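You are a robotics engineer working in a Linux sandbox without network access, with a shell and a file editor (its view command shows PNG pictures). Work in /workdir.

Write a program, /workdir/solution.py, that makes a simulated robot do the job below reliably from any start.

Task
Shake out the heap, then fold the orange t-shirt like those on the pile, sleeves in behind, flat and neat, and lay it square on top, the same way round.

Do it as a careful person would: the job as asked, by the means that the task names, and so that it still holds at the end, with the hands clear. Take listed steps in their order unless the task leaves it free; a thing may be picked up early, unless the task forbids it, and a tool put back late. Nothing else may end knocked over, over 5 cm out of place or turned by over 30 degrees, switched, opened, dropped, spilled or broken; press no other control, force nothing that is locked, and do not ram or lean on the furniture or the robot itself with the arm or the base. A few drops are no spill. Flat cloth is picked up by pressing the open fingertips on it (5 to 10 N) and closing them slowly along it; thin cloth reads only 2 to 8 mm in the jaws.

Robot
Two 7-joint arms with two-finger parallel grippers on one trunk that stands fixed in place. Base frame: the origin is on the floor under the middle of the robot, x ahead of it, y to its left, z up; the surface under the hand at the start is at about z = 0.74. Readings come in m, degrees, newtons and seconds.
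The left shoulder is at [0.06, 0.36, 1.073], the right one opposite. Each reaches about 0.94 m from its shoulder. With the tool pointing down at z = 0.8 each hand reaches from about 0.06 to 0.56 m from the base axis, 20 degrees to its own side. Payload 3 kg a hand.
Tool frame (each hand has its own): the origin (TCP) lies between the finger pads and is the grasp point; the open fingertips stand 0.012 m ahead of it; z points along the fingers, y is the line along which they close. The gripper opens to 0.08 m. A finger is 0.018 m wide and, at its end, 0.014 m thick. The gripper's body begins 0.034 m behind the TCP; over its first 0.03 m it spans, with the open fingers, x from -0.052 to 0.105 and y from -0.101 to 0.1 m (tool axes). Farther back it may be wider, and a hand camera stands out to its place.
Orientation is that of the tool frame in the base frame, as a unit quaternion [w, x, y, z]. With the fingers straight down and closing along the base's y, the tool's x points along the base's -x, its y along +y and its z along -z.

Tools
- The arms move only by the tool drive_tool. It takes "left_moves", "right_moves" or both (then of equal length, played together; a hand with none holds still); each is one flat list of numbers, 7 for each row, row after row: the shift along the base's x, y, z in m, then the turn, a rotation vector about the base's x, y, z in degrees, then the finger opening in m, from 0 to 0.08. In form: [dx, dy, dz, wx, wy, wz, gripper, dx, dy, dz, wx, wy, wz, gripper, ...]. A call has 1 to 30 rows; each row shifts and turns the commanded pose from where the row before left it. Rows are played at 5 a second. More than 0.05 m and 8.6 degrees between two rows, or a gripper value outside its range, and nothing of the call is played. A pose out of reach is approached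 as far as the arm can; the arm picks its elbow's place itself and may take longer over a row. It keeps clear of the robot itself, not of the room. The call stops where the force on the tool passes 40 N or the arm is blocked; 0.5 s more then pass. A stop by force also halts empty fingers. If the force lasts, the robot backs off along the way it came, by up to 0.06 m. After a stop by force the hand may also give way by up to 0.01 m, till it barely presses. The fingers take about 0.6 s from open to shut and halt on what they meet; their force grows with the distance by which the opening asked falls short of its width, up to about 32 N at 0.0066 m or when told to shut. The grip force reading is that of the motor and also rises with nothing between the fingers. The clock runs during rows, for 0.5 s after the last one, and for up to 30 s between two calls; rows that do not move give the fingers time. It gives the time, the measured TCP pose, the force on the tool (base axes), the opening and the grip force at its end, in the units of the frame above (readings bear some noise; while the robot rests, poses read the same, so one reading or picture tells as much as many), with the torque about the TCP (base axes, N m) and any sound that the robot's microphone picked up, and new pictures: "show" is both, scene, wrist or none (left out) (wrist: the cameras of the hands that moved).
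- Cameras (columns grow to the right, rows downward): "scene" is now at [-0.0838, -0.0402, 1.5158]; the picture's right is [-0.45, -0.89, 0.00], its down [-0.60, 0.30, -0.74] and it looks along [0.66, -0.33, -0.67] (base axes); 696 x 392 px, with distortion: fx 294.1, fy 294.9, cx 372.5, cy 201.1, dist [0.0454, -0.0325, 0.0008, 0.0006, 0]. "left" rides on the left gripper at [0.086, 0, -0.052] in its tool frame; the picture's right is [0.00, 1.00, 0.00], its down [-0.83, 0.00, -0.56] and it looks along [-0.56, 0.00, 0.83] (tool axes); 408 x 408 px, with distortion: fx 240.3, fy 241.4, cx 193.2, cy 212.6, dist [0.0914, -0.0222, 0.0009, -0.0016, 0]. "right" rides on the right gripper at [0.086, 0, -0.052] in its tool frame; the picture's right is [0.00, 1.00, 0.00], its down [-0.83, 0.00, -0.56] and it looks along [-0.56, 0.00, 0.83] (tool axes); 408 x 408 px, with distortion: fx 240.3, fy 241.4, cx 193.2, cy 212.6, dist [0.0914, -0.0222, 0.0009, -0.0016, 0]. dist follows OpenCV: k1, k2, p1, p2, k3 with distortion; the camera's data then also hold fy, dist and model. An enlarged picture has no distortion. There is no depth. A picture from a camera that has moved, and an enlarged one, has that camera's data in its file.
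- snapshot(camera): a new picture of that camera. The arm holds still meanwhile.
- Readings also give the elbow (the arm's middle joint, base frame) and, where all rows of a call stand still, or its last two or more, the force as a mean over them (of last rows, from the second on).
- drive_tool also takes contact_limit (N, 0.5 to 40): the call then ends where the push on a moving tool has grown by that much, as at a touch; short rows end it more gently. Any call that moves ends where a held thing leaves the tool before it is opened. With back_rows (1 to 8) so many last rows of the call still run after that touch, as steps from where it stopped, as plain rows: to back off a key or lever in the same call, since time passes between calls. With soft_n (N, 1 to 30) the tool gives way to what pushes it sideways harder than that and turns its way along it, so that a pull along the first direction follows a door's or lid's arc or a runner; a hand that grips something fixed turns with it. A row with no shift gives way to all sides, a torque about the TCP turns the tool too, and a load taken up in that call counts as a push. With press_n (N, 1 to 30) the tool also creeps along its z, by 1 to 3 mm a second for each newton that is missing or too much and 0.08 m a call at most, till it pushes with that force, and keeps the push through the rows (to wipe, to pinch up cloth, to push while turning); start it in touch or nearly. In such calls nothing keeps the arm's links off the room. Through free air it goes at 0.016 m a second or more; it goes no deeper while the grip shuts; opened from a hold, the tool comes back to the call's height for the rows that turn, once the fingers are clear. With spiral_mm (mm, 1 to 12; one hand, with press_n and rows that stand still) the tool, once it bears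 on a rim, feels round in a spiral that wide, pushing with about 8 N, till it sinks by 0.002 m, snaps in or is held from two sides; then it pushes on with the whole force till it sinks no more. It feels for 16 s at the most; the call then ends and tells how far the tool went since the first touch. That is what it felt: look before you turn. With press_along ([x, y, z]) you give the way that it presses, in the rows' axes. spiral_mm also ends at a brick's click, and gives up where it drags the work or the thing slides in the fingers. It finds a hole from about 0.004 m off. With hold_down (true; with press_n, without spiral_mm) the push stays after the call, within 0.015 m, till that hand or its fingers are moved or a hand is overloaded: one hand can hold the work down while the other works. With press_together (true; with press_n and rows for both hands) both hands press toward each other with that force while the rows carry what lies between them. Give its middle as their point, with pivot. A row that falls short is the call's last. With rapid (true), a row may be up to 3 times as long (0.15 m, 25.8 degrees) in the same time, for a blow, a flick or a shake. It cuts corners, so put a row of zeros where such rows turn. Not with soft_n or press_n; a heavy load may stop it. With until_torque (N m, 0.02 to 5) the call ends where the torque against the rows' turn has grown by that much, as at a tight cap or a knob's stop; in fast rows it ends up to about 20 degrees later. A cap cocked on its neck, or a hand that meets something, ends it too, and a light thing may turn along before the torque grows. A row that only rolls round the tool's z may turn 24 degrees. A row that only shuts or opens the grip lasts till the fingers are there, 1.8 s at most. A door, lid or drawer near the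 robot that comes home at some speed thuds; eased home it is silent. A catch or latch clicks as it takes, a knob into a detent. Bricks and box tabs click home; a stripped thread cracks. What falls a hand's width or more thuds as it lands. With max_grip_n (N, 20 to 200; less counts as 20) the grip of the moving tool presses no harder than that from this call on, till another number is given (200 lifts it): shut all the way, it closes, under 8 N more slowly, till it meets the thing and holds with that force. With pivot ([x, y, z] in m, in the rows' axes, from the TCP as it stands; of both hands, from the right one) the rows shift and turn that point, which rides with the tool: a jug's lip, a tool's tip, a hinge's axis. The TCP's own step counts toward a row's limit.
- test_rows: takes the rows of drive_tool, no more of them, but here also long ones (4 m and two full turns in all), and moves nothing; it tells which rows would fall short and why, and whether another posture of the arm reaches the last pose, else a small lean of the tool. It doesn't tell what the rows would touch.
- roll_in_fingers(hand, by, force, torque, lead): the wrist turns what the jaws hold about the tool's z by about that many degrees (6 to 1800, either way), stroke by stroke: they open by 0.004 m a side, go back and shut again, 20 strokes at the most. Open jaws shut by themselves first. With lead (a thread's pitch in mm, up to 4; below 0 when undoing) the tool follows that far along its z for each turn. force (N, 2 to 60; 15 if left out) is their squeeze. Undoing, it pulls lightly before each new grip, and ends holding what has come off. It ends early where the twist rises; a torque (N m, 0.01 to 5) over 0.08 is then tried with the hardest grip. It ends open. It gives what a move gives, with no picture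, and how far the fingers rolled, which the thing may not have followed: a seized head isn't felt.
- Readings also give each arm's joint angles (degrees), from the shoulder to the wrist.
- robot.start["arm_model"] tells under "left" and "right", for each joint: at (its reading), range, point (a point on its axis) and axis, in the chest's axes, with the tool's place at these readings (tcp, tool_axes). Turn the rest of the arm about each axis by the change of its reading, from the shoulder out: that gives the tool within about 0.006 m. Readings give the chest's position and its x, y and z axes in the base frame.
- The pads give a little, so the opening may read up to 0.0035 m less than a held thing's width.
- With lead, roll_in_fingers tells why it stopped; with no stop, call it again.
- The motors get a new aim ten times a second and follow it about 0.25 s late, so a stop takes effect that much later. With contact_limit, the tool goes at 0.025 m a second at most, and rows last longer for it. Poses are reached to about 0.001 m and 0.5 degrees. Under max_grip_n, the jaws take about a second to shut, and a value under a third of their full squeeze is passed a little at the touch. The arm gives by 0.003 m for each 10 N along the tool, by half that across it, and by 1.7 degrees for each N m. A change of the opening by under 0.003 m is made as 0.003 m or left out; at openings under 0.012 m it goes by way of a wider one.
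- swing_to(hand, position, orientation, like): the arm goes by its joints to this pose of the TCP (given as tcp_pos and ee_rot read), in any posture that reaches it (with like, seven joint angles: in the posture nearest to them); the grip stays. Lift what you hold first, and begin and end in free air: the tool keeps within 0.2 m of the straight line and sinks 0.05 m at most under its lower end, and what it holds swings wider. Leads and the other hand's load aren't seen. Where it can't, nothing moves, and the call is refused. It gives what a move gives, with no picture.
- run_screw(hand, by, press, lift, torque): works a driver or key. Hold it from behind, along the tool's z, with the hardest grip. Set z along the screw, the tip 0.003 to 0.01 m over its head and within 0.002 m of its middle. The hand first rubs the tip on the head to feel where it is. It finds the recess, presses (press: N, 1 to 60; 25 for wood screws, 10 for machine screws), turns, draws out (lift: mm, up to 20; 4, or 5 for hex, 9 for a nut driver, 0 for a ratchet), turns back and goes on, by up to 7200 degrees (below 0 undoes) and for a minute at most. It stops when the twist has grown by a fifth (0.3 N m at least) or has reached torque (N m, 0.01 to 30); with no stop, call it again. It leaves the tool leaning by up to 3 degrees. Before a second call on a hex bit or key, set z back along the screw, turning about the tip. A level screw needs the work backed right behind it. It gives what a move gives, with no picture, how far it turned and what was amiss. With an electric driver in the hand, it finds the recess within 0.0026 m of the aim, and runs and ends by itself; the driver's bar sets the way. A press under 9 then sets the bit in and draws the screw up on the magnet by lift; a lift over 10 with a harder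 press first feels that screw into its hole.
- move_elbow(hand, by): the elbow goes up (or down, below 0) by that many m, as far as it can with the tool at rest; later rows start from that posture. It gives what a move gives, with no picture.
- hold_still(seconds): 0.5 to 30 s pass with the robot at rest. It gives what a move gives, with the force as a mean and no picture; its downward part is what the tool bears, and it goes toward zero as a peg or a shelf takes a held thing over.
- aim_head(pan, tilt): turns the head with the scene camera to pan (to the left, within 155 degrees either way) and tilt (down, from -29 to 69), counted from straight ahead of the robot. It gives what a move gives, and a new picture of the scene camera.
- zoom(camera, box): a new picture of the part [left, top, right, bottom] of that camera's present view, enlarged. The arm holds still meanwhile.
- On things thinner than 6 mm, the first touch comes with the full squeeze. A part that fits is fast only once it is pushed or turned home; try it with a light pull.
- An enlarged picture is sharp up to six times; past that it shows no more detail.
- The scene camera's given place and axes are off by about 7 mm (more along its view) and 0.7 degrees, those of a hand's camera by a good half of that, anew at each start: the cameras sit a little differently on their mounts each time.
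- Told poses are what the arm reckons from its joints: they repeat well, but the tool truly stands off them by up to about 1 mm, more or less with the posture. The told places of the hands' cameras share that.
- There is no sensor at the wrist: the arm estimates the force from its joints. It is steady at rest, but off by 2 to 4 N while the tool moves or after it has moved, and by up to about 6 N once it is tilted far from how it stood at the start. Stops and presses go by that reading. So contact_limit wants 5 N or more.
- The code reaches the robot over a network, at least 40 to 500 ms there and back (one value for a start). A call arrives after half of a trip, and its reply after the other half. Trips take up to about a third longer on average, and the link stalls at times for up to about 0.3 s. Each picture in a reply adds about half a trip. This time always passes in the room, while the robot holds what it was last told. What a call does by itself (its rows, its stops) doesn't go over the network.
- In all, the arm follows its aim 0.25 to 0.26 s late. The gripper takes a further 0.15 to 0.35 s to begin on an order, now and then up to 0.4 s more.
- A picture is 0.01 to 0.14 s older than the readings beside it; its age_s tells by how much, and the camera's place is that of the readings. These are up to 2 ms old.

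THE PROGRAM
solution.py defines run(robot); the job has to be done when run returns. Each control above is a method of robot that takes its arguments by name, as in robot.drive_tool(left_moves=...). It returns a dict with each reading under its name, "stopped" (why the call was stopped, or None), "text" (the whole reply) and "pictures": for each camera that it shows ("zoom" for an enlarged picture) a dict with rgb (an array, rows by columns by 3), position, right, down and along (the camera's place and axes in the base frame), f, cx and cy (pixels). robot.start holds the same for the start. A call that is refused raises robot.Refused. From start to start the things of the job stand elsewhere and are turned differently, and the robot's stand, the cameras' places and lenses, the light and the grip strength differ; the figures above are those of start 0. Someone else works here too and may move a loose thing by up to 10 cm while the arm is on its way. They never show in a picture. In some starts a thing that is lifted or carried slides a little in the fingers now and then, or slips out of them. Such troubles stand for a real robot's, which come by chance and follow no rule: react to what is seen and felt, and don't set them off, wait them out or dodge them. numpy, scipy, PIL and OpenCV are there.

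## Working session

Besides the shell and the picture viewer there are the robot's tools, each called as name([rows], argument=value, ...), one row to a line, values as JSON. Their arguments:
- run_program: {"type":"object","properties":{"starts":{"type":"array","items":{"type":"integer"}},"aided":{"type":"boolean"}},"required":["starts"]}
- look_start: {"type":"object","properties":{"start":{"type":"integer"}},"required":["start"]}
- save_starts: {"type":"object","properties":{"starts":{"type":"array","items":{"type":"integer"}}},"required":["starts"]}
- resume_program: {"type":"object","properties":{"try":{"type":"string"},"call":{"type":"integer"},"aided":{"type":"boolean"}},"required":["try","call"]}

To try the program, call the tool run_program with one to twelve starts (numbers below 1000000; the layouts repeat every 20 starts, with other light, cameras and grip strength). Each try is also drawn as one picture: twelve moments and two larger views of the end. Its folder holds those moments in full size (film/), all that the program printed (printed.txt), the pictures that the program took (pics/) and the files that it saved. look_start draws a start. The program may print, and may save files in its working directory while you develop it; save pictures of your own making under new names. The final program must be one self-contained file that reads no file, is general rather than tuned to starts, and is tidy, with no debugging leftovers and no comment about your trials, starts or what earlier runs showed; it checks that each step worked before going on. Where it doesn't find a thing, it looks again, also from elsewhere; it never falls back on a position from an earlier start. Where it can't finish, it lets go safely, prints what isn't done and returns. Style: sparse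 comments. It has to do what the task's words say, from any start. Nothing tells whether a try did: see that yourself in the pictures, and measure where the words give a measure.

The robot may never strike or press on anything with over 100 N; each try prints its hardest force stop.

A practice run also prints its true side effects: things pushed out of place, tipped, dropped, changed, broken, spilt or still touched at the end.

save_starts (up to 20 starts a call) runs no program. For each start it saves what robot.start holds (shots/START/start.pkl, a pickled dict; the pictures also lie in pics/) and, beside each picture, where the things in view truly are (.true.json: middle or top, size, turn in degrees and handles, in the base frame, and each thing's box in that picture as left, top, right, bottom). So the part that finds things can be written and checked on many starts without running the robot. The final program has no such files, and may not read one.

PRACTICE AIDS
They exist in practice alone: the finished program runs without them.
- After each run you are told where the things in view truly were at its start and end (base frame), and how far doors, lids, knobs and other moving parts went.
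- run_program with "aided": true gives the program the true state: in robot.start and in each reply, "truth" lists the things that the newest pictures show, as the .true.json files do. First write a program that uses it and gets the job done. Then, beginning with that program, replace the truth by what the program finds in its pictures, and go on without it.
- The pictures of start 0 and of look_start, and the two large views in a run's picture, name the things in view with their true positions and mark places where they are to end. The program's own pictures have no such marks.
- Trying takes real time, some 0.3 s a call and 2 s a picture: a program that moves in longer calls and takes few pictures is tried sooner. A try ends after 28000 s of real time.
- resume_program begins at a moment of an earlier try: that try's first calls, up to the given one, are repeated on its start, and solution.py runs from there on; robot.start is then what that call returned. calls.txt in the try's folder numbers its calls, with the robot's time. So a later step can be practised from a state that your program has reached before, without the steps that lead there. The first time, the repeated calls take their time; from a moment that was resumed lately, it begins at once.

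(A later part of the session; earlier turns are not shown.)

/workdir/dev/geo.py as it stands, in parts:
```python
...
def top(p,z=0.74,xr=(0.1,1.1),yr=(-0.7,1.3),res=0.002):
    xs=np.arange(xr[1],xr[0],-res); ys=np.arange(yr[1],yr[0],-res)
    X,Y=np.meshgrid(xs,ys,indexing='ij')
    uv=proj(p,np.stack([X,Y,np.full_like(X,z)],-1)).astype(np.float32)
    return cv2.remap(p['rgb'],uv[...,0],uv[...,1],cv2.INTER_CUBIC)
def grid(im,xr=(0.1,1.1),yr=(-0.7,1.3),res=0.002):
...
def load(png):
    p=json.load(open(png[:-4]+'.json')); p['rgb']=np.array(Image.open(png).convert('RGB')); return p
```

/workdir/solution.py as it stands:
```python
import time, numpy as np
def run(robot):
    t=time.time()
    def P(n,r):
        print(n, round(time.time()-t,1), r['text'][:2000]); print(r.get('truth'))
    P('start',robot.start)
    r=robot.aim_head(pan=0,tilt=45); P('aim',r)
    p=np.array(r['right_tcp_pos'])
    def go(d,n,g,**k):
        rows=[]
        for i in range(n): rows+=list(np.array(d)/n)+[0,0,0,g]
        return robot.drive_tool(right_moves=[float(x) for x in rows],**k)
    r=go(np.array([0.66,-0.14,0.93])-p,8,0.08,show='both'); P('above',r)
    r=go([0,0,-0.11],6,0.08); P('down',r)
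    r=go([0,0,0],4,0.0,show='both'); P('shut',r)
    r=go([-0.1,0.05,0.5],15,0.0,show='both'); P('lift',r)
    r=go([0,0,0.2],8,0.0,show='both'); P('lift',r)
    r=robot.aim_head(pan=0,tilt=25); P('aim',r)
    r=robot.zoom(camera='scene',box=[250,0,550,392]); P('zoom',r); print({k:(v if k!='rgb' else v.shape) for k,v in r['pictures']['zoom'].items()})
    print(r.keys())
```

View /workdir/pics/a.png

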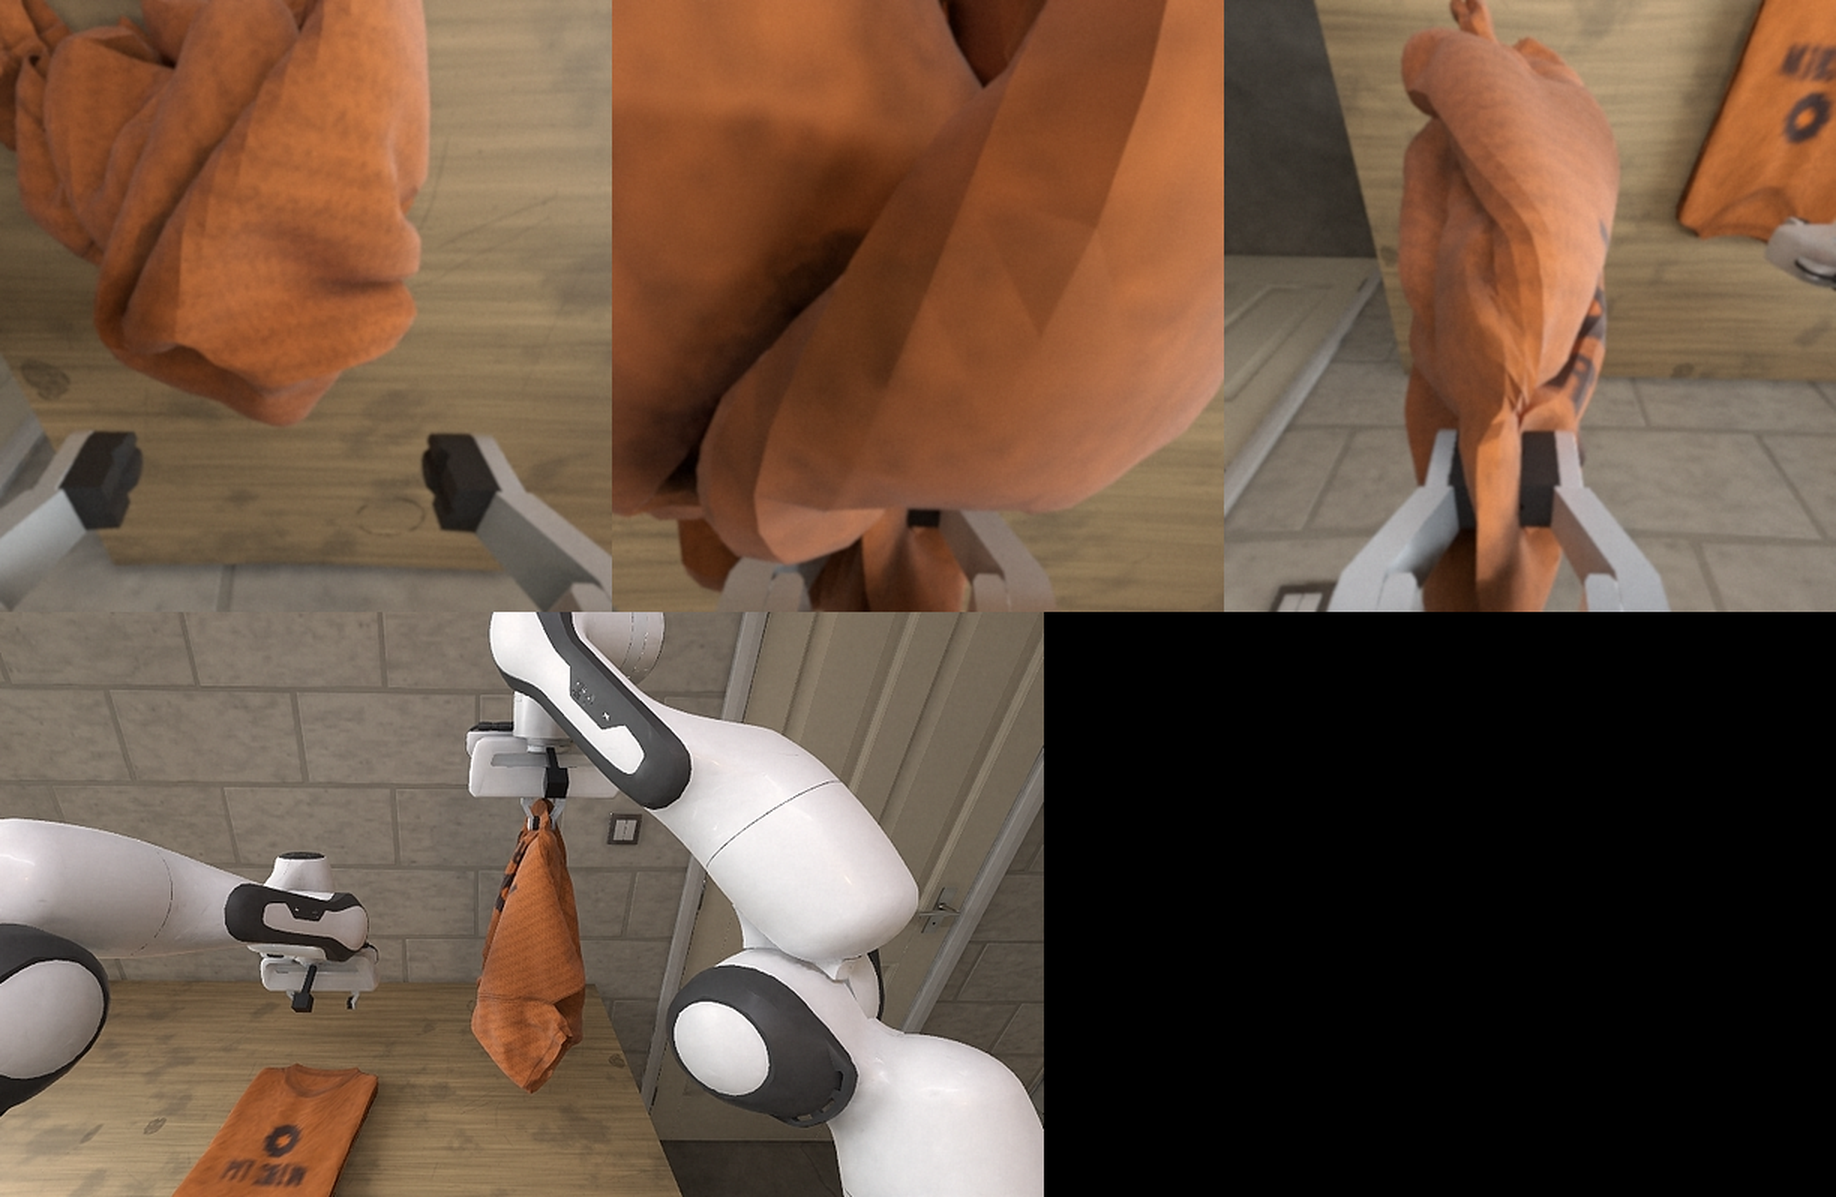

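```bash
cd /workdir; which gcc cc g++ clang tcc; python3 -c "import numba" ; python3 -c "import matplotlib"; python3 -c "import skimage"; python3 -c "import sklearn"; cat > dev/col.py <<'EOF'
import sys; sys.path.insert(0,'dev')
from geo import *
for i in range(20):
    s=pickle.load(open(f'shots/{i}/start.pkl','rb'))
    out=f'{i:2d}'
    for c in ('scene','left','right'):
        p=s['pictures'][c]
        im=top(p,xr=(0.37,0.9),yr=(-0.36,0.6),res=0.004).astype(float)
        im=cv2.GaussianBlur(im,(0,0),0.7)
        ok=im.min(-1)>8
        a=np.log((im[...,0]+4)/(im[...,1]+4))[ok]; b=np.log((im[...,1]+4)/(im[...,2]+4))[ok]
        w=np.median(a); sh=a>w+0.2; wo=(abs(a-w)<0.12)
        out+=f' | {c} wood {w:.2f} ({np.percentile(a[wo],99):.2f}) gb {np.median(b[wo]):.2f}'
        if sh.sum()>50: out+=f' shirt {np.percentile(a[sh],5):.2f} {np.median(a[sh]):.2f} gb {np.median(b[sh]):.2f}'
    print(out)
    print('      ', {k:np.round(s['pictures']['scene'][k],3).tolist() for k in ('position','f','cx','cy')}, s['head pan, tilt'])
EOF
python3 dev/col.py
```

```text
 0 | scene wood 0.20 (0.30) gb 0.31 shirt 0.46 0.55 gb 0.55 | left wood 0.21 (0.29) gb 0.32 shirt 0.51 0.58 gb 0.67 | right wood 0.17 (0.26) gb 0.28 shirt 0.42 0.58 gb 0.55
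       {'position': [-0.084, -0.04, 1.516], 'f': 294.1, 'cx': 372.5, 'cy': 201.1} [-26.6, 42.0]
 1 | scene wood 0.19 (0.28) gb 0.30 shirt 0.46 0.55 gb 0.53 | left wood 0.19 (0.27) gb 0.31 shirt 0.50 0.57 gb 0.67 | right wood 0.19 (0.27) gb 0.28 shirt 0.44 0.54 gb 0.51
       {'position': [-0.079, -0.008, 1.508], 'f': 295.4, 'cx': 372.5, 'cy': 201.1} [-5.6, 46.9]
 2 | scene wood 0.18 (0.27) gb 0.29 shirt 0.43 0.53 gb 0.51 | left wood 0.13 (0.19) gb 0.30 shirt 0.44 0.50 gb 0.63 | right wood 0.17 (0.26) gb 0.27 shirt 0.41 0.53 gb 0.50
       {'position': [-0.078, -0.01, 1.51], 'f': 303.2, 'cx': 372.5, 'cy': 201.1} [-6.3, 46.1]
 3 | scene wood 0.23 (0.32) gb 0.35 shirt 0.47 0.55 gb 0.58 | left wood 0.24 (0.31) gb 0.39 shirt 0.53 0.59 gb 0.71 | right wood 0.31 (0.41) gb 0.39 shirt 0.53 0.62 gb 0.64
       {'position': [-0.079, -0.041, 1.526], 'f': 301.6, 'cx': 372.5, 'cy': 201.1} [-26.0, 35.9]
 4 | scene wood 0.20 (0.29) gb 0.36 shirt 0.45 0.52 gb 0.58 | left wood 0.18 (0.25) gb 0.36 shirt 0.45 0.51 gb 0.67 | right wood 0.20 (0.27) gb 0.35 shirt 0.45 0.56 gb 0.58
       {'position': [-0.078, -0.02, 1.513], 'f': 303.2, 'cx': 372.5, 'cy': 201.1} [-13.5, 44.1]
 5 | scene wood 0.29 (0.37) gb 0.37 shirt 0.54 0.64 gb 0.65 | left wood 0.31 (0.39) gb 0.36 shirt 0.59 0.68 gb 0.71 | right wood 0.33 (0.39) gb 0.38 shirt 0.58 0.67 gb 0.62
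       {'position': [-0.078, -0.021, 1.513], 'f': 296.4, 'cx': 372.5, 'cy': 201.1} [-13.8, 43.6]
 6 | scene wood 0.22 (0.30) gb 0.34 shirt 0.48 0.56 gb 0.59 | left wood 0.20 (0.27) gb 0.34 shirt 0.49 0.56 gb 0.72 | right wood 0.21 (0.29) gb 0.32 shirt 0.46 0.55 gb 0.55
       {'position': [-0.078, -0.013, 1.511], 'f': 297.6, 'cx': 372.5, 'cy': 201.1} [-8.6, 45.3]
 7 | scene wood 0.15 (0.25) gb 0.33 shirt 0.41 0.50 gb 0.58 | left wood 0.19 (0.28) gb 0.36 shirt 0.46 0.54 gb 0.66 | right wood 0.20 (0.30) gb 0.35 shirt 0.44 0.56 gb 0.60
       {'position': [-0.081, -0.034, 1.517], 'f': 292.5, 'cx': 372.5, 'cy': 201.1} [-22.5, 41.4]
 8 | scene wood 0.17 (0.27) gb 0.25 shirt 0.43 0.52 gb 0.47 | left wood 0.17 (0.24) gb 0.25 shirt 0.47 0.53 gb 0.56 | right wood 0.15 (0.23) gb 0.23 shirt 0.40 0.52 gb 0.47
       {'position': [-0.078, -0.018, 1.512], 'f': 293.4, 'cx': 372.5, 'cy': 201.1} [-12.0, 44.3]
 9 | scene wood 0.18 (0.27) gb 0.30 shirt 0.44 0.53 gb 0.53 | left wood 0.20 (0.25) gb 0.30 shirt 0.53 0.58 gb 0.63 | right wood 0.19 (0.28) gb 0.31 shirt 0.45 0.54 gb 0.52
       {'position': [-0.078, -0.02, 1.513], 'f': 293.8, 'cx': 372.5, 'cy': 201.1} [-12.8, 44.1]
10 | scene wood 0.26 (0.35) gb 0.32 shirt 0.52 0.60 gb 0.58 | left wood 0.27 (0.34) gb 0.34 shirt 0.53 0.61 gb 0.67 | right wood 0.22 (0.31) gb 0.32 shirt 0.47 0.57 gb 0.57
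       {'position': [-0.08, -0.026, 1.512], 'f': 336.0, 'cx': 372.5, 'cy': 201.1} [-17.5, 44.3]
11 | scene wood 0.28 (0.37) gb 0.37 shirt 0.53 0.62 gb 0.61 | left wood 0.25 (0.33) gb 0.35 shirt 0.51 0.60 gb 0.66 | right wood 0.27 (0.34) gb 0.35 shirt 0.51 0.62 gb 0.60
       {'position': [-0.078, -0.02, 1.513], 'f': 329.2, 'cx': 372.5, 'cy': 201.1} [-13.4, 43.9]
12 | scene wood 0.22 (0.31) gb 0.34 shirt 0.48 0.56 gb 0.58 | left wood 0.19 (0.27) gb 0.33 shirt 0.49 0.56 gb 0.66 | right wood 0.16 (0.25) gb 0.29 shirt 0.42 0.54 gb 0.55
       {'position': [-0.079, -0.021, 1.513], 'f': 333.5, 'cx': 372.5, 'cy': 201.1} [-13.8, 44.1]
13 | scene wood 0.26 (0.35) gb 0.39 shirt 0.51 0.60 gb 0.64 | left wood 0.21 (0.29) gb 0.36 shirt 0.49 0.57 gb 0.69 | right wood 0.25 (0.34) gb 0.32 shirt 0.49 0.61 gb 0.63
       {'position': [-0.078, -0.015, 1.511], 'f': 308.2, 'cx': 372.5, 'cy': 201.1} [-9.8, 44.9]
14 | scene wood 0.19 (0.27) gb 0.33 shirt 0.45 0.55 gb 0.58 | left wood 0.18 (0.27) gb 0.31 shirt 0.49 0.56 gb 0.67 | right wood 0.16 (0.24) gb 0.30 shirt 0.41 0.52 gb 0.53
       {'position': [-0.079, -0.022, 1.512], 'f': 305.7, 'cx': 372.5, 'cy': 201.1} [-14.7, 44.3]
15 | scene wood 0.18 (0.27) gb 0.34 shirt 0.43 0.52 gb 0.58 | left wood 0.20 (0.28) gb 0.35 shirt 0.47 0.54 gb 0.63 | right wood 0.17 (0.24) gb 0.32 shirt 0.41 0.53 gb 0.56
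       {'position': [-0.079, -0.023, 1.513], 'f': 292.6, 'cx': 372.5, 'cy': 201.1} [-15.0, 43.9]
16 | scene wood 0.19 (0.28) gb 0.32 shirt 0.45 0.53 gb 0.55 | left wood 0.20 (0.29) gb 0.34 shirt 0.46 0.55 gb 0.61 | right wood 0.25 (0.32) gb 0.34 shirt 0.50 0.59 gb 0.56
       {'position': [-0.103, -0.045, 1.496], 'f': 292.3, 'cx': 372.5, 'cy': 201.1} [-36.5, 55.5]
17 | scene wood 0.19 (0.27) gb 0.36 shirt 0.45 0.55 gb 0.62 | left wood 0.24 (0.32) gb 0.40 shirt 0.53 0.61 gb 0.74 | right wood 0.23 (0.30) gb 0.39 shirt 0.49 0.60 gb 0.63
       {'position': [-0.078, -0.015, 1.512], 'f': 327.8, 'cx': 372.5, 'cy': 201.1} [-9.7, 44.3]
18 | scene wood 0.18 (0.26) gb 0.30 shirt 0.45 0.54 gb 0.56 | left wood 0.22 (0.29) gb 0.34 shirt 0.52 0.60 gb 0.68 | right wood 0.21 (0.28) gb 0.31 shirt 0.46 0.58 gb 0.56
       {'position': [-0.077, -0.018, 1.514], 'f': 309.3, 'cx': 372.5, 'cy': 201.1} [-12.1, 43.4]
19 | scene wood 0.21 (0.30) gb 0.38 shirt 0.45 0.52 gb 0.62 | left wood 0.24 (0.33) gb 0.37 shirt 0.52 0.58 gb 0.69 | right wood 0.27 (0.35) gb 0.39 shirt 0.53 0.62 gb 0.63
       {'position': [-0.078, -0.015, 1.512], 'f': 345.5, 'cx': 372.5, 'cy': 201.1} [-9.8, 44.2]which: no gcc in (/usr/local/sbin:/usr/local/bin:/usr/sbin:/usr/bin:/sbin:/bin)
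which: no cc in (/usr/local/sbin:/usr/local/bin:/usr/sbin:/usr/bin:/sbin:/bin)
which: no g++ in (/usr/local/sbin:/usr/local/bin:/usr/sbin:/usr/bin:/sbin:/bin)
which: no clang in (/usr/local/sbin:/usr/local/bin:/usr/sbin:/usr/bin:/sbin:/bin)
which: no tcc in (/usr/local/sbin:/usr/local/bin:/usr/sbin:/usr/bin:/sbin:/bin)
Traceback (most recent call last):
  File "<string>", line 1, in <module>
    import numba
ModuleNotFoundError: No module named 'numba'
Traceback (most recent call last):
  File "<string>", line 1, in <module>
    import matplotlib
ModuleNotFoundError: No module named 'matplotlib'
Traceback (most recent call last):
  File "<string>", line 1, in <module>
    import skimage
ModuleNotFoundError: No module named 'skimage'
Traceback (most recent call last):
  File "<string>", line 1, in <module>
    import sklearn
ModuleNotFoundError: No module named 'sklearn'
```

```bash
cd /workdir; cat > dev/lib.py <<'EOF'
import numpy as np
import cv2
from scipy.spatial.transform import Rotation as Rot

HANDS = ('left', 'right')
SIDE = {'left': 1, 'right': -1}
OTHER = {'left': 'right', 'right': 'left'}
OPEN = 0.08
TIP = 0.012
UP = np.array([0.0, 0.0, 1.0])


def vec(*a):
    return np.array(a, float)


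def at(xy, z):
    return vec(xy[0], xy[1], z)


def unit(v):
    return np.asarray(v, float) / max(np.linalg.norm(v), 1e-9)


def heading(v):
    return float(np.degrees(np.arctan2(v[1], v[0])))


def wrap(a):
    return (a + 180) % 360 - 180


def tool(yaw=0.0, pitch=0.0, roll=0.0):
    """Fingers down, then raised by pitch toward the heading yaw."""
    return Rot.from_euler('ZYZ', [yaw, 180 - pitch, roll], degrees=True)


def project(pic, points):
    d = np.asarray(points, float) - pic['position']
    z = np.maximum(d @ pic['along'], 1e-3)
    x, y = d @ pic['right'] / z, d @ pic['down'] / z
    k = pic.get('dist')
    if k is not None:
        r2 = np.minimum(x * x + y * y, 2.5)
        g = 1 + k[0] * r2 + k[1] * r2 * r2
        x, y = (x * g + 2 * k[2] * x * y + k[3] * (r2 + 2 * x * x),
                y * g + k[2] * (r2 + 2 * y * y) + 2 * k[3] * x * y)
    return np.stack([pic['cx'] + pic['f'] * x, pic['cy'] + pic.get('fy', pic['f']) * y], -1)


class Sheet:
    """A plane sampled as an image: rows run along `rows`, columns along `cols`."""

    def __init__(self, origin, rows, cols, size, res):
        self.origin, self.rows, self.cols, self.res = origin, rows, cols, res
        self.shape = (int(size[0] / res), int(size[1] / res))
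        r, c = np.indices(self.shape)
        self.grid = self.point(np.stack([c, r], -1))

    def point(self, px):
        px = np.asarray(px, float)
        return self.origin + self.res * (px[..., :1] * self.cols + px[..., 1:] * self.rows)

    def pixel(self, p):
        d = np.asarray(p, float) - self.origin
        return np.stack([d @ self.cols, d @ self.rows], -1) / self.res

    def paint(self, pic):
        uv = project(pic, self.grid).astype(np.float32)
        h, w = pic['rgb'].shape[:2]
        seen = (uv[..., 0] >= 0) & (uv[..., 0] <= w - 1) & (uv[..., 1] >= 0) & (uv[..., 1] <= h - 1)
        return cv2.remap(pic['rgb'], uv[..., 0], uv[..., 1], cv2.INTER_LINEAR), seen


def table_sheet(z, res=0.002):
    return Sheet(vec(1.15, 0.75, z), vec(-1, 0, 0), vec(0, -1, 0), (1.0, 1.35), res)


def redness(rgb):
    im = cv2.GaussianBlur(rgb.astype(np.float32), (0, 0), 0.8)
    return np.log((im[..., 0] + 4) / (im[..., 1] + 4))


def blobs(mask, least):
    n, lab, stats, _ = cv2.connectedComponentsWithStats(mask.astype(np.uint8))
    order = np.argsort(-stats[1:, 4]) + 1
    return [lab == i for i in order if stats[i, 4] >= least]


def fill(mask):
    cs, _ = cv2.findContours(mask.astype(np.uint8), cv2.RETR_EXTERNAL, cv2.CHAIN_APPROX_NONE)
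    out = np.zeros(mask.shape, np.uint8)
    cv2.drawContours(out, cs, -1, 1, -1)
    return out > 0


class Body:
    def __init__(self, robot):
        self.robot = robot
        self.state = dict(robot.start)
        self.grip = {h: OPEN if self.state[h + '_opening'] > 0.03 else 0.0 for h in HANDS}

    def pos(self, h):
        return np.array(self.state[h + '_tcp_pos'], float)

    def rot(self, h):
        w, x, y, z = self.state[h + '_ee_rot']
        return Rot.from_quat([x, y, z, w])

    def take(self, reply):
        self.state.update(reply)
        return reply

    def rows(self, paths, step, turn):
        """paths: hand -> list of (position, rotation, opening); None keeps the value."""
        rows = {h: [] for h in paths}
        now = {h: (self.pos(h), self.rot(h), self.grip[h]) for h in paths}
        for i in range(max(len(p) for p in paths.values())):
            goal, n = {}, 1
            for h, path in paths.items():
                want = tuple(path[i]) + (None,) * 3 if i < len(path) else (None,) * 3
                goal[h] = tuple(a if b is None else b for a, b in zip(now[h], want))
                n = max(n, np.linalg.norm(goal[h][0] - now[h][0]) / step,
                        np.degrees((goal[h][1] * now[h][1].inv()).magnitude()) / turn)
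            n = int(np.ceil(n - 1e-6))
            for h in paths:
                shift = (goal[h][0] - now[h][0]) / n
                spin = (goal[h][1] * now[h][1].inv()).as_rotvec(degrees=True) / n
                rows[h] += [[*shift, *spin, goal[h][2]]] * n
            now = goal
        return rows

    def play(self, rows, show=None, **options):
        n = len(next(iter(rows.values())))
        for i in range(0, n, 30):
            args = {h + '_moves': [float(v) for row in r[i:i + 30] for v in row] for h, r in rows.items()}
            if show and i + 30 >= n:
                args['show'] = show
            reply = self.take(self.robot.drive_tool(**args, **options))
            for h, r in rows.items():
                self.grip[h] = r[i:i + 30][-1][6]
            if reply['stopped']:
                print('  stopped:', reply['stopped'])
                break
        return reply

    def move(self, paths, step=0.049, turn=8.5, **options):
        reply = self.play(self.rows(paths, step, turn), **options)
        for h, p in paths.items():
            if p[-1][0] is not None and np.linalg.norm(p[-1][0] - self.pos(h)) > 0.01 and 'contact_limit' not in options:
                print('  short', h, np.round(p[-1][0], 3), self.pos(h), self.state[h + '_joint angles'], reply['text'][:300].replace('\n', ' | '))
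        return reply

    def aim(self, pan, tilt):
        return self.take(self.robot.aim_head(pan=pan, tilt=tilt))['pictures']['scene']

    def snap(self, camera='scene'):
        reply = self.robot.snapshot(camera=camera)
        if 'truth' in reply:
            self.state['truth'] = reply['truth']
        return reply['pictures'][camera]


def note(b, name):
    s = b.state
    t = [o for o in s.get('truth', []) if o['name'] == 'orange t-shirt']
    print(f"[{s['time']}] {name}: " + ' '.join(f"{h[0]} {s[h + '_tcp_pos']} o={s[h + '_opening']} f={s[h + '_force']}" for h in HANDS))
    if t:
        print('      truth', t[0]['own_corners'], 'neck', t[0]['neck'], 'open', t[0]['lies_open'], 'top', t[0]['top_z'])


def truth(b):
    return [o for o in b.state['truth'] if o['name'] == 'orange t-shirt'][0]


def save(name, im):
    cv2.imwrite(name + '.png', np.ascontiguousarray(im[..., ::-1]) if im.ndim == 3 else im.astype(np.uint8) * 255)
EOF
cat > dev/e1.py <<'EOF'

Z = 0.74


def cloth_mask(b, im, seen):
    return fill((redness(im) > b.wood + 0.18) & seen)


def park(h):
    return (vec(0.45, SIDE[h] * 0.5, 1.05), tool(0), OPEN)


def pinch(b, targets, width=0.06, force=7, z=Z):
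    b.move({h: [(at(p, z + 0.08), r, width), (at(p, z + TIP + 0.012), r, width)] for h, (p, r) in targets.items()})
    r = b.play({h: [[0, 0, 0, 0, 0, 0, width]] * 2 + [[0, 0, 0, 0, 0, 0, w] for w in np.linspace(width, 0, 7)[1:]] + [[0] * 7] for h in targets}, press_n=force)
    note(b, 'pinched ' + r['text'][:200].replace('\n', '|'))


def shake(b, hands):
    rows = [[0, 0, dz, 0, 0, 0, 0] for dz in [-0.1, 0.1] * 3] + [[dx, 0, 0, 0, 0, 0, 0] for dx in [0.04, -0.08, 0.08, -0.08, 0.04]] + [[0] * 7] * 3
    b.play({h: rows for h in hands}, rapid=True)


def hang_length(b, h, pic):
    p = b.pos(h)
    n = unit(at(p - pic['position'], 0))
    side = np.cross(n, UP)
    sh = Sheet(p - 0.25 * side, -UP, side, (1.15, 0.5), 0.003)
    im, seen = sh.paint(pic)
    m = cloth_mask(b, im, seen)
    m = max(blobs(m, 50), key=lambda k: k[:100].sum())
    r = np.nonzero(m.any(1))[0].max()
    return r * 0.003


def run(robot):
    b = Body(robot)
    b.move({h: [park(h)] for h in HANDS})
    pic = b.aim(0, 42)
    T = table_sheet(Z)
    im, seen = T.paint(pic)
    X, Y = T.grid[..., 0], T.grid[..., 1]
    on = (X > 0.38) & (X < 0.95) & (Y > -0.35) & (Y < 0.6)
    b.wood = np.median(redness(im)[on])
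    m = cloth_mask(b, im, seen)
    two = sorted(blobs(m, 2000)[:2], key=lambda k: Y[k].mean())
    heap, pile = two
    pile = cv2.dilate(pile.astype(np.uint8), np.ones((11, 11))) > 0
    c = vec(X[heap].mean() - 0.04, Y[heap].mean())
    b.move({'right': [(at(c, 0.93), tool(0), OPEN), (at(c, 0.80), None, OPEN), (None, None, 0.0)]})
    h = 'right'
    height = 1.45
    for k in range(4):
        s = SIDE[h]
        o = OTHER[h]
        p = b.pos(h)
        b.move({h: [(at(p[:2] * 0.5 + vec(0.26, -0.03), 1.2), tool(-s * 35, 30)), (vec(0.52, -0.05, height), tool(-s * 35, 80))], o: [park(o)]})
        pic = b.aim(0, 22)
        note(b, f'hang {hang_length(b, h, pic):.3f}')
        shake(b, [h])
        pic = b.snap()
        L = hang_length(b, h, pic)
        note(b, f'shaken {L:.3f}')
        y0, y1 = (0.08, -0.25) if h == 'right' else (-0.25, 0.08)
        b.move({h: [(vec(0.55, y0, Z + L + 0.01), tool(-s * 35, 60)), (vec(0.55, y1, Z + L - 0.22), tool(-s * 35, 60))]})
        pic = b.aim(0, 42)
        im, seen = T.paint(pic)
        m = cloth_mask(b, im, seen) & ~pile & (X < 0.8)
        m = blobs(m, 200)[0]
        d = -s * Y
        far = m & (d > d[m].max() - 0.025)
        tip = vec(X[far].mean(), Y[far].mean())
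        cv2.circle(im, tuple(int(v) for v in T.pixel(at(tip, Z))), 4, (0, 255, 0), 1)
        save(f'tip{k}', im)
        note(b, f'tip {tip}')
        pinch(b, {o: (tip, tool(s * 90))})
        b.move({o: [(b.pos(o) + 0.06 * UP,)]}, show='wrist')
        note(b, 'lifted')
        if k == 3:
            break
        b.move({h: [(None, None, OPEN), (None,), (b.pos(h) + vec(-0.05, s * 0.15, 0.05),)]})
        h = o
        height = 1.72
    b.move({h: [(vec(0.5, SIDE[h] * 0.2, 1.4), tool(-SIDE[h] * 60, 60))] for h in HANDS})
    b.aim(0, 22)
    for w in (0.3, 0.36, 0.4, 0.43, 0.46):
        b.move({h: [(vec(0.5, SIDE[h] * w, 1.4),), (None,), (None,)] for h in HANDS}, show='scene')
        note(b, f'wide {w}')
        if abs(b.state['left_force'][1] - b.state['right_force'][1]) > 12:
            break
EOF
cat dev/lib.py dev/e1.py > solution.py; python3 -c "
import solution as s, numpy as np
print(s.tool(0).as_matrix().round(2)); print(s.tool(0,90).as_matrix().round(2));print(s.tool(90,0).as_matrix().round(2))"
```

```text
[[-1.  0.  0.]
 [ 0.  1.  0.]
 [-0.  0. -1.]]
[[ 0.  0.  1.]
 [ 0.  1.  0.]
 [-1.  0.  0.]]
[[-0. -1.  0.]
 [-1.  0.  0.]
 [-0.  0. -1.]]
```

run_program(starts=[0,2,3,5], aided=true)

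```text
start 0: the program ran to its end; ended at 140 s after 49 calls; force stops 0; side effects: work tee is still touched; picture: runs/004_start0/film.png
truly, at the start (base frame, m): orange t-shirt middle [0.632, -0.167, 0.784], its own corners (two of the hem, then the upper outer ends) [[0.538, -0.175, 0.743], [0.642, -0.149, 0.742], [0.551, -0.292, 0.752], [0.563, -0.108, 0.741]], the middle of its top edge [0.741, -0.199, 0.744], 12% lying open; folded orange t-shirt middle [0.582, 0.372, 0.769], turned -95.0 degrees; folded orange t-shirt middle [0.599, 0.369, 0.749], turned -98.0 degrees
truly, at the end (base frame, m): orange t-shirt middle [0.508, -0.438, 1.048], its own corners (two of the hem, then the upper outer ends) [[0.502, -0.452, 1.379], [0.503, -0.491, 1.179], [0.532, -0.446, 0.764], [0.507, -0.513, 0.872]], the middle of its top edge [0.488, -0.385, 0.773], 6% lying open
r [0.4506, -0.4979, 1.0493] o=0.0796 f=[-0.1, 1.9, -1.7]
      truth [[0.531, -0.268, 0.748], [0.619, -0.196, 0.742], [0.49, 0.089, 0.977], [0.571, 0.111, 0.801]] neck [0.558, 0.076, 1.181] open 0.17 top 1.265
[126.4] pinched time: 126.4|left_tcp_pos: [0.5502, 0.0791, 1.2547]|left_ee_rot: [0.477, 0.262, 0.825, -0.15]|left_force: [-1.3, -0.5, -2.6]|left_mean force: [-1.2, -0.28, -2.48]|left_torque: [-0.06, -0.31, 0.15]|left: l [0.5502, 0.0791, 1.2547] o=0.0023 f=[-1.3, -0.5, -2.6] r [0.5584, -0.2539, 0.7581] o=0.0083 f=[0.4, -0.3, 6.2]
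      truth [[0.555, -0.269, 0.742], [0.611, -0.199, 0.741], [0.49, 0.078, 0.977], [0.567, 0.108, 0.801]] neck [0.557, 0.075, 1.181] open 0.16 top 1.266
[127.4] lifted: l [0.5506, 0.0791, 1.2546] o=0.0023 f=[-0.5, -0.5, -2.2] r [0.5567, -0.2546, 0.8145] o=0.008 f=[1.1, 0.4, -3.0]
      truth [[0.554, -0.269, 0.798], [0.61, -0.202, 0.741], [0.488, 0.078, 0.977], [0.565, 0.109, 0.8]] neck [0.557, 0.075, 1.181] open 0.15 top 1.265
[134.4] wide 0.3: l [0.5005, 0.3006, 1.3997] o=0.0023 f=[-2.0, -2.3, -0.9] r [0.4998, -0.3006, 1.4005] o=0.0079 f=[0.5, -0.4, -2.7]
      truth [[0.501, -0.293, 1.38], [0.489, -0.302, 1.182], [0.514, 0.229, 1.108], [0.512, 0.056, 1.009]] neck [0.503, 0.265, 1.33] open 0.17 top 1.428
[135.8] wide 0.36: l [0.4995, 0.3599, 1.4001] o=0.0024 f=[-1.1, -3.5, -0.2] r [0.4996, -0.3593, 1.3998] o=0.0079 f=[2.2, 1.6, -2.2]
      truth [[0.501, -0.351, 1.379], [0.518, -0.311, 1.178], [0.518, 0.227, 1.128], [0.516, 0.045, 1.061]] neck [0.504, 0.306, 1.34] open 0.15 top 1.425
  stopped: stopped in row 3 (left hand): the held thing left the tool; the commanded pose is now the measured one
[137.4] wide 0.4: l [0.5004, 0.4004, 1.4005] o=0.0 f=[0.0, -1.2, 0.1] r [0.501, -0.4004, 1.3996] o=0.0078 f=[1.5, -1.5, -2.4]
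      truth [[0.502, -0.393, 1.379], [0.559, -0.426, 1.177], [0.578, -0.559, 0.8], [0.557, -0.536, 0.895]] neck [0.45, -0.491, 0.787] open 0.12 top 1.418
[138.6] wide 0.43: l [0.4999, 0.4303, 1.4] o=0.0 f=[0.5, -1.3, -0.4] r [0.4997, -0.4302, 1.3994] o=0.0078 f=[1.2, -1.5, -3.0]
      truth [[0.501, -0.422, 1.378], [0.524, -0.485, 1.182], [0.515, -0.51, 0.775], [0.503, -0.557, 0.889]] neck [0.504, -0.443, 0.773] open 0.07 top 1.418
[139.8] wide 0.46: l [0.5, 0.4598, 1.3997] o=0.0 f=[-0.1, -1.5, -0.4] r [0.5003, -0.4593, 1.4006] o=0.0078 f=[1.7, -1.5, -2.5]
      truth [[0.502, -0.452, 1.379], [0.495, -0.485, 1.179], [0.536, -0.43, 0.763], [0.51, -0.507, 0.871]] neck [0.491, -0.371, 0.775] open 0.07 top 1.419

start 2: the program ran to its end; ended at 143 s after 46 calls; force stops 0; side effects: work tee is still touched; picture: runs/004_start2/film.png
truly, at the start (base frame, m): orange t-shirt middle [0.649, -0.212, 0.784], its own corners (two of the hem, then the upper outer ends) [[0.742, -0.205, 0.743], [0.638, -0.231, 0.742], [0.729, -0.087, 0.752], [0.717, -0.272, 0.741]], the middle of its top edge [0.539, -0.181, 0.744], 12% lying open; folded orange t-shirt middle [0.582, 0.358, 0.769], turned -99.0 degrees; folded orange t-shirt middle [0.598, 0.359, 0.749], turned -102.0 degrees
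truly, at the end (base frame, m): orange t-shirt middle [0.505, 0.079, 1.313], its own corners (two of the hem, then the upper outer ends) [[0.51, -0.319, 1.346], [0.525, -0.145, 1.145], [0.51, 0.35, 1.274], [0.47, 0.097, 1.121]], the middle of its top edge [0.477, 0.336, 1.379], 15% lying open
.196, 0.75] open 0.19 top 0.837
[91.8] lifted: l [0.6334, 0.1919, 0.8199] o=0.0079 f=[3.3, 1.3, -1.2] r [0.5286, -0.0164, 1.7258] o=0.0 f=[2.1, -0.1, -1.6]
      truth [[0.616, -0.166, 0.742], [0.638, -0.179, 0.742], [0.634, 0.181, 0.741], [0.614, 0.143, 0.743]] neck [0.607, 0.198, 0.797] open 0.19 top 0.86
[103.8] hang 0.582: l [0.5211, -0.0488, 1.7205] o=0.0073 f=[2.0, 3.0, -3.4] r [0.4505, -0.4992, 1.0498] o=0.0799 f=[1.2, 0.4, -0.1]
      truth [[0.531, -0.083, 1.143], [0.608, -0.079, 1.209], [0.522, -0.038, 1.616], [0.56, -0.013, 1.445]] neck [0.524, -0.078, 1.703] open 0.07 top 1.77
[113.1] shaken 0.585: l [0.5296, -0.0499, 1.7184] o=0.0073 f=[2.9, 3.3, -4.5] r [0.4506, -0.4995, 1.05] o=0.0799 f=[0.5, 2.6, 0.0]
      truth [[0.538, -0.086, 1.14], [0.618, -0.081, 1.206], [0.528, -0.04, 1.615], [0.569, -0.014, 1.442]] neck [0.532, -0.078, 1.701] open 0.07 top 1.768
[120.1] tip [ 0.5050303  -0.27234848]: l [0.5497, 0.0798, 1.1044] o=0.0073 f=[2.7, 1.3, -4.9] r [0.4506, -0.4995, 1.05] o=0.0799 f=[0.8, 1.2, 0.3]
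      truth [[0.535, -0.242, 0.741], [0.643, -0.198, 0.742], [0.553, 0.087, 0.986], [0.601, 0.054, 0.805]] neck [0.547, 0.056, 1.082] open 0.18 top 1.148
[131.9] pinched time: 131.9|left_tcp_pos: [0.5502, 0.0792, 1.1053]|left_ee_rot: [0.475, 0.261, 0.827, -0.15]|left_force: [1.4, 0.4, -3.9]|left_mean force: [1.41, 0.46, -3.97]|left_torque: [-0.21, -0.01, -0.21]|left_o: l [0.5502, 0.0792, 1.1053] o=0.0073 f=[1.4, 0.4, -3.9] r [0.5058, -0.272, 0.7547] o=0.0073 f=[1.9, 0.4, 7.1]
      truth [[0.524, -0.239, 0.741], [0.641, -0.199, 0.742], [0.554, 0.086, 0.987], [0.6, 0.052, 0.806]] neck [0.547, 0.055, 1.083] open 0.18 top 1.148
[133.4] lifted: l [0.5503, 0.0791, 1.1052] o=0.0073 f=[1.8, 0.4, -3.8] r [0.5046, -0.2725, 0.8116] o=0.0036 f=[0.8, 0.5, -0.6]
      truth [[0.52, -0.253, 0.75], [0.641, -0.199, 0.742], [0.554, 0.086, 0.986], [0.6, 0.053, 0.805]] neck [0.548, 0.055, 1.083] open 0.17 top 1.148
[141.4] wide 0.3: l [0.4997, 0.3, 1.3996] o=0.0073 f=[1.1, 0.1, -2.5] r [0.5004, -0.3002, 1.4001] o=0.0036 f=[1.1, 1.0, -1.7]
      truth [[0.508, -0.277, 1.345], [0.511, -0.159, 1.115], [0.514, 0.279, 1.274], [0.506, 0.155, 1.084]] neck [0.485, 0.28, 1.377] open 0.16 top 1.447
[142.9] wide 0.36: l [0.4997, 0.3575, 1.399] o=0.0076 f=[1.8, -7.9, -3.7] r [0.4992, -0.3574, 1.3994] o=0.0036 f=[1.0, 8.5, -3.1]
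      truth [[0.51, -0.319, 1.346], [0.523, -0.145, 1.145], [0.511, 0.35, 1.274], [0.479, 0.095, 1.121]] neck [0.477, 0.336, 1.379] open 0.15 top 1.436

start 3: the program crashed; ended at 80 s after 29 calls; force stops 0; side effects: work tee on the floor; picture: runs/004_start3/film.png
truly, at the start (base frame, m): orange t-shirt middle [0.632, -0.167, 0.784], its own corners (two of the hem, then the upper outer ends) [[0.538, -0.175, 0.743], [0.642, -0.149, 0.742], [0.551, -0.292, 0.752], [0.563, -0.108, 0.741]], the middle of its top edge [0.741, -0.199, 0.744], 12% lying open; folded orange t-shirt middle [0.57, 0.335, 0.769], turned -95.0 degrees; folded orange t-shirt middle [0.586, 0.332, 0.749], turned -98.0 degrees
truly, at the end (base frame, m): orange t-shirt middle [0.152, -0.168, 0.055], its own corners (two of the hem, then the upper outer ends) [[0.084, -0.189, 0.07], [0.005, -0.439, 0.014], [0.131, -0.084, 0.096], [0.303, -0.052, 0.001]], the middle of its top edge [0.158, -0.017, 0.072], 22% lying open; folded orange t-shirt middle [0.57, 0.335, 0.769], turned -95.0 degrees; folded orange t-shirt middle [0.586, 0.332, 0.749], turned -98.0 degrees
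8, 27.8, -23.0, 57.0, 13.5] | left_elbow: [0.1959, 0.212, 1.3299] | 
[53.0] tip [ 0.77763 -0.1767 ]: l [0.5349, -0.1148, 1.6588] o=0.0031 f=[1.6, -1.5, -1.4] r [0.4506, -0.4998, 1.0501] o=0.0801 f=[-0.7, -0.6, -0.2]
      truth [[0.529, -0.208, 1.131], [0.489, -0.14, 0.897], [0.619, -0.125, 0.991], [0.546, -0.122, 1.655]] neck [0.54, -0.056, 1.331] open 0.09 top 1.678
[58.8] pinched time: 58.8|left_tcp_pos: [0.5346, -0.1145, 1.6588]|left_ee_rot: [0.571, 0.241, 0.764, -0.178]|left_force: [1.4, 0.1, -2.0]|left_mean force: [1.33, -0.02, -2.02]|left_torque: [-0.13, -0.36, -0.73]|left: l [0.5346, -0.1145, 1.6588] o=0.0031 f=[1.4, 0.1, -2.0] r [0.7773, -0.1762, 0.7526] o=0.0 f=[-4.1, 0.6, 6.8]
      truth [[0.565, -0.087, 1.129], [0.446, -0.017, 0.911], [0.657, -0.03, 1.005], [0.546, -0.121, 1.655]] neck [0.548, -0.037, 1.333] open 0.1 top 1.678
[59.8] lifted: l [0.5352, -0.1145, 1.6587] o=0.0031 f=[1.8, -0.3, -0.8] r [0.7773, -0.1763, 0.8086] o=0.0 f=[0.7, 0.1, -1.1]
      truth [[0.55, -0.087, 1.141], [0.47, -0.033, 0.913], [0.67, -0.026, 1.048], [0.547, -0.122, 1.655]] neck [0.562, -0.043, 1.332] open 0.1 top 1.678
[70.8] hang 0.924: l [0.4492, 0.4981, 1.0508] o=0.0801 f=[-0.4, -0.2, 0.0] r [0.5201, -0.0501, 1.7197] o=0.0 f=[1.5, 2.5, -2.8]
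      truth [[0.084, -0.189, 0.07], [0.005, -0.439, 0.014], [0.131, -0.084, 0.096], [0.303, -0.052, 0.001]] neck [0.158, -0.017, 0.072] open 0.22 top 0.141
[76.5] shaken 0.921: l [0.449, 0.498, 1.0509] o=0.0801 f=[-1.3, -1.0, 0.3] r [0.5198, -0.0505, 1.7198] o=0.0 f=[0.9, 1.4, -2.4]
      truth [[0.084, -0.189, 0.07], [0.005, -0.439, 0.014], [0.131, -0.084, 0.096], [0.303, -0.052, 0.001]] neck [0.158, -0.017, 0.072] open 0.22 top 0.141
  short right [ 0.55  -0.25   1.441] [0.535  0.0146 1.6943] [-113.1, -27.8, 97.6, 24.2, 56.5, 71.7, -5.8] time: 78.7 | left_tcp_pos: [0.4493, 0.4981, 1.0508] | left_ee_rot: [0.001, 0.002, 1.0, -0.002] | left_force: [0.7, 0.1, -0.5] | left_torque: [-0.02, 0.09, -0.05] | left_opening: 0.0801 | left_grasp_force: 0.1 | left_joint angles: [5.8, -24.2, -24.3, 144.7, -11.2, 58.1, -10.7] | left_elbow: [0.0032, 0.4001, 1.3919] | 
Traceback (most recent call last):
  File "solution.py", line 246, in run
    m = blobs(m, 200)[0]
        ~~~~~~~~~~~~~^^^
IndexError: list index out of range

start 5: the program ran to its end; ended at 140 s after 49 calls; force stops 0; side effects: work tee is still touched; picture: runs/004_start5/film.png
truly, at the start (base frame, m): orange t-shirt middle [0.649, -0.212, 0.784], its own corners (two of the hem, then the upper outer ends) [[0.742, -0.205, 0.743], [0.638, -0.231, 0.742], [0.729, -0.087, 0.752], [0.717, -0.272, 0.741]], the middle of its top edge [0.539, -0.181, 0.744], 12% lying open; folded orange t-shirt middle [0.581, 0.359, 0.769], turned -90.0 degrees; folded orange t-shirt middle [0.599, 0.363, 0.749], turned -92.0 degrees
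truly, at the end (base frame, m): orange t-shirt middle [0.574, -0.237, 0.953], its own corners (two of the hem, then the upper outer ends) [[0.556, -0.265, 0.887], [0.638, -0.3, 0.896], [0.649, -0.258, 0.905], [0.621, -0.27, 0.797]], the middle of its top edge [0.581, -0.138, 0.776], 9% lying open; folded orange t-shirt middle [0.581, 0.359, 0.769], turned -90.0 degrees; folded orange t-shirt middle [0.599, 0.363, 0.749], turned -92.0 degrees
l [0.5598, 0.1663, 1.0437] o=0.0 f=[-1.7, 2.2, 0.2] r [0.6571, -0.1052, 0.8175] o=0.003 f=[-1.8, 2.6, 0.0]
      truth [[0.511, 0.005, 0.742], [0.588, -0.17, 0.741], [0.609, 0.114, 0.741], [0.542, 0.057, 0.741]] neck [0.609, 0.139, 0.758] open 0.22 top 0.816
  short left [0.5 0.2 1.4] [0.547  0.1732 1.1137] [104.3, -7.8, -93.0, 114.6, -150.1, -32.8, 118.8] time: 133.4 | left_tcp_pos: [0.547, 0.1732, 1.1137] | left_ee_rot: [0.341, 0.387, 0.848, -0.125] | left_force: [-0.4, 1.9, 0.9] | left_torque: [-0.03, -0.03, 0.04] | left_opening: 0.0 | left_grasp_force: 24.2 | left_joint angles: [104.3, -7.8, -93.0, 114.6, -150.1, -32.8, 118.8] | left_elbow: [0.151, 0.3849, 1.3851
  short right [ 0.5 -0.2  1.4] [ 0.6207 -0.1267  0.9523] [-89.8, -64.8, 92.3, 114.2, 81.8, 79.4, -107.8] time: 133.4 | left_tcp_pos: [0.547, 0.1732, 1.1137] | left_ee_rot: [0.341, 0.387, 0.848, -0.125] | left_force: [-0.4, 1.9, 0.9] | left_torque: [-0.03, -0.03, 0.04] | left_opening: 0.0 | left_grasp_force: 24.2 | left_joint angles: [104.3, -7.8, -93.0, 114.6, -150.1, -32.8, 118.8] | left_elbow: [0.151, 0.3849, 1.3851
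[135.8] wide 0.3: l [0.5452, 0.1771, 1.1207] o=0.0 f=[-2.1, 1.6, -0.1] r [0.6106, -0.1429, 0.9922] o=0.003 f=[-2.2, 4.4, -1.9]
      truth [[0.581, -0.11, 0.742], [0.681, -0.157, 0.758], [0.656, -0.124, 0.754], [0.56, -0.05, 0.741]] neck [0.645, 0.027, 0.754] open 0.13 top 0.987
[136.8] wide 0.36: l [0.5448, 0.1775, 1.1217] o=0.0 f=[-0.9, 0.2, -1.1] r [0.5989, -0.1646, 1.0337] o=0.003 f=[0.5, 3.0, -1.7]
      truth [[0.586, -0.146, 0.779], [0.67, -0.208, 0.79], [0.662, -0.149, 0.796], [0.578, -0.126, 0.741]] neck [0.629, 0.004, 0.754] open 0.12 top 1.029
[137.8] wide 0.4: l [0.545, 0.1792, 1.1225] o=0.0 f=[-1.7, 0.6, -0.8] r [0.5891, -0.1876, 1.0698] o=0.003 f=[-1.1, 3.3, 0.2]
      truth [[0.582, -0.194, 0.815], [0.657, -0.235, 0.827], [0.66, -0.198, 0.835], [0.605, -0.176, 0.741]] neck [0.605, -0.03, 0.754] open 0.11 top 1.065
[138.8] wide 0.43: l [0.544, 0.1781, 1.1235] o=0.0 f=[-2.0, 1.7, -0.2] r [0.5787, -0.215, 1.1067] o=0.003 f=[-1.7, 4.1, -0.1]
      truth [[0.567, -0.232, 0.852], [0.65, -0.276, 0.865], [0.653, -0.23, 0.872], [0.623, -0.247, 0.767]] neck [0.584, -0.072, 0.76] open 0.1 top 1.102
[139.7] wide 0.46: l [0.5442, 0.1803, 1.1236] o=0.0 f=[-1.1, 0.5, 1.2] r [0.5702, -0.2428, 1.1396] o=0.003 f=[-0.4, 4.5, -1.1]
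      truth [[0.561, -0.258, 0.885], [0.636, -0.293, 0.895], [0.654, -0.248, 0.905], [0.631, -0.254, 0.796]] neck [0.579, -0.121, 0.78] open 0.1 top 1.135
```

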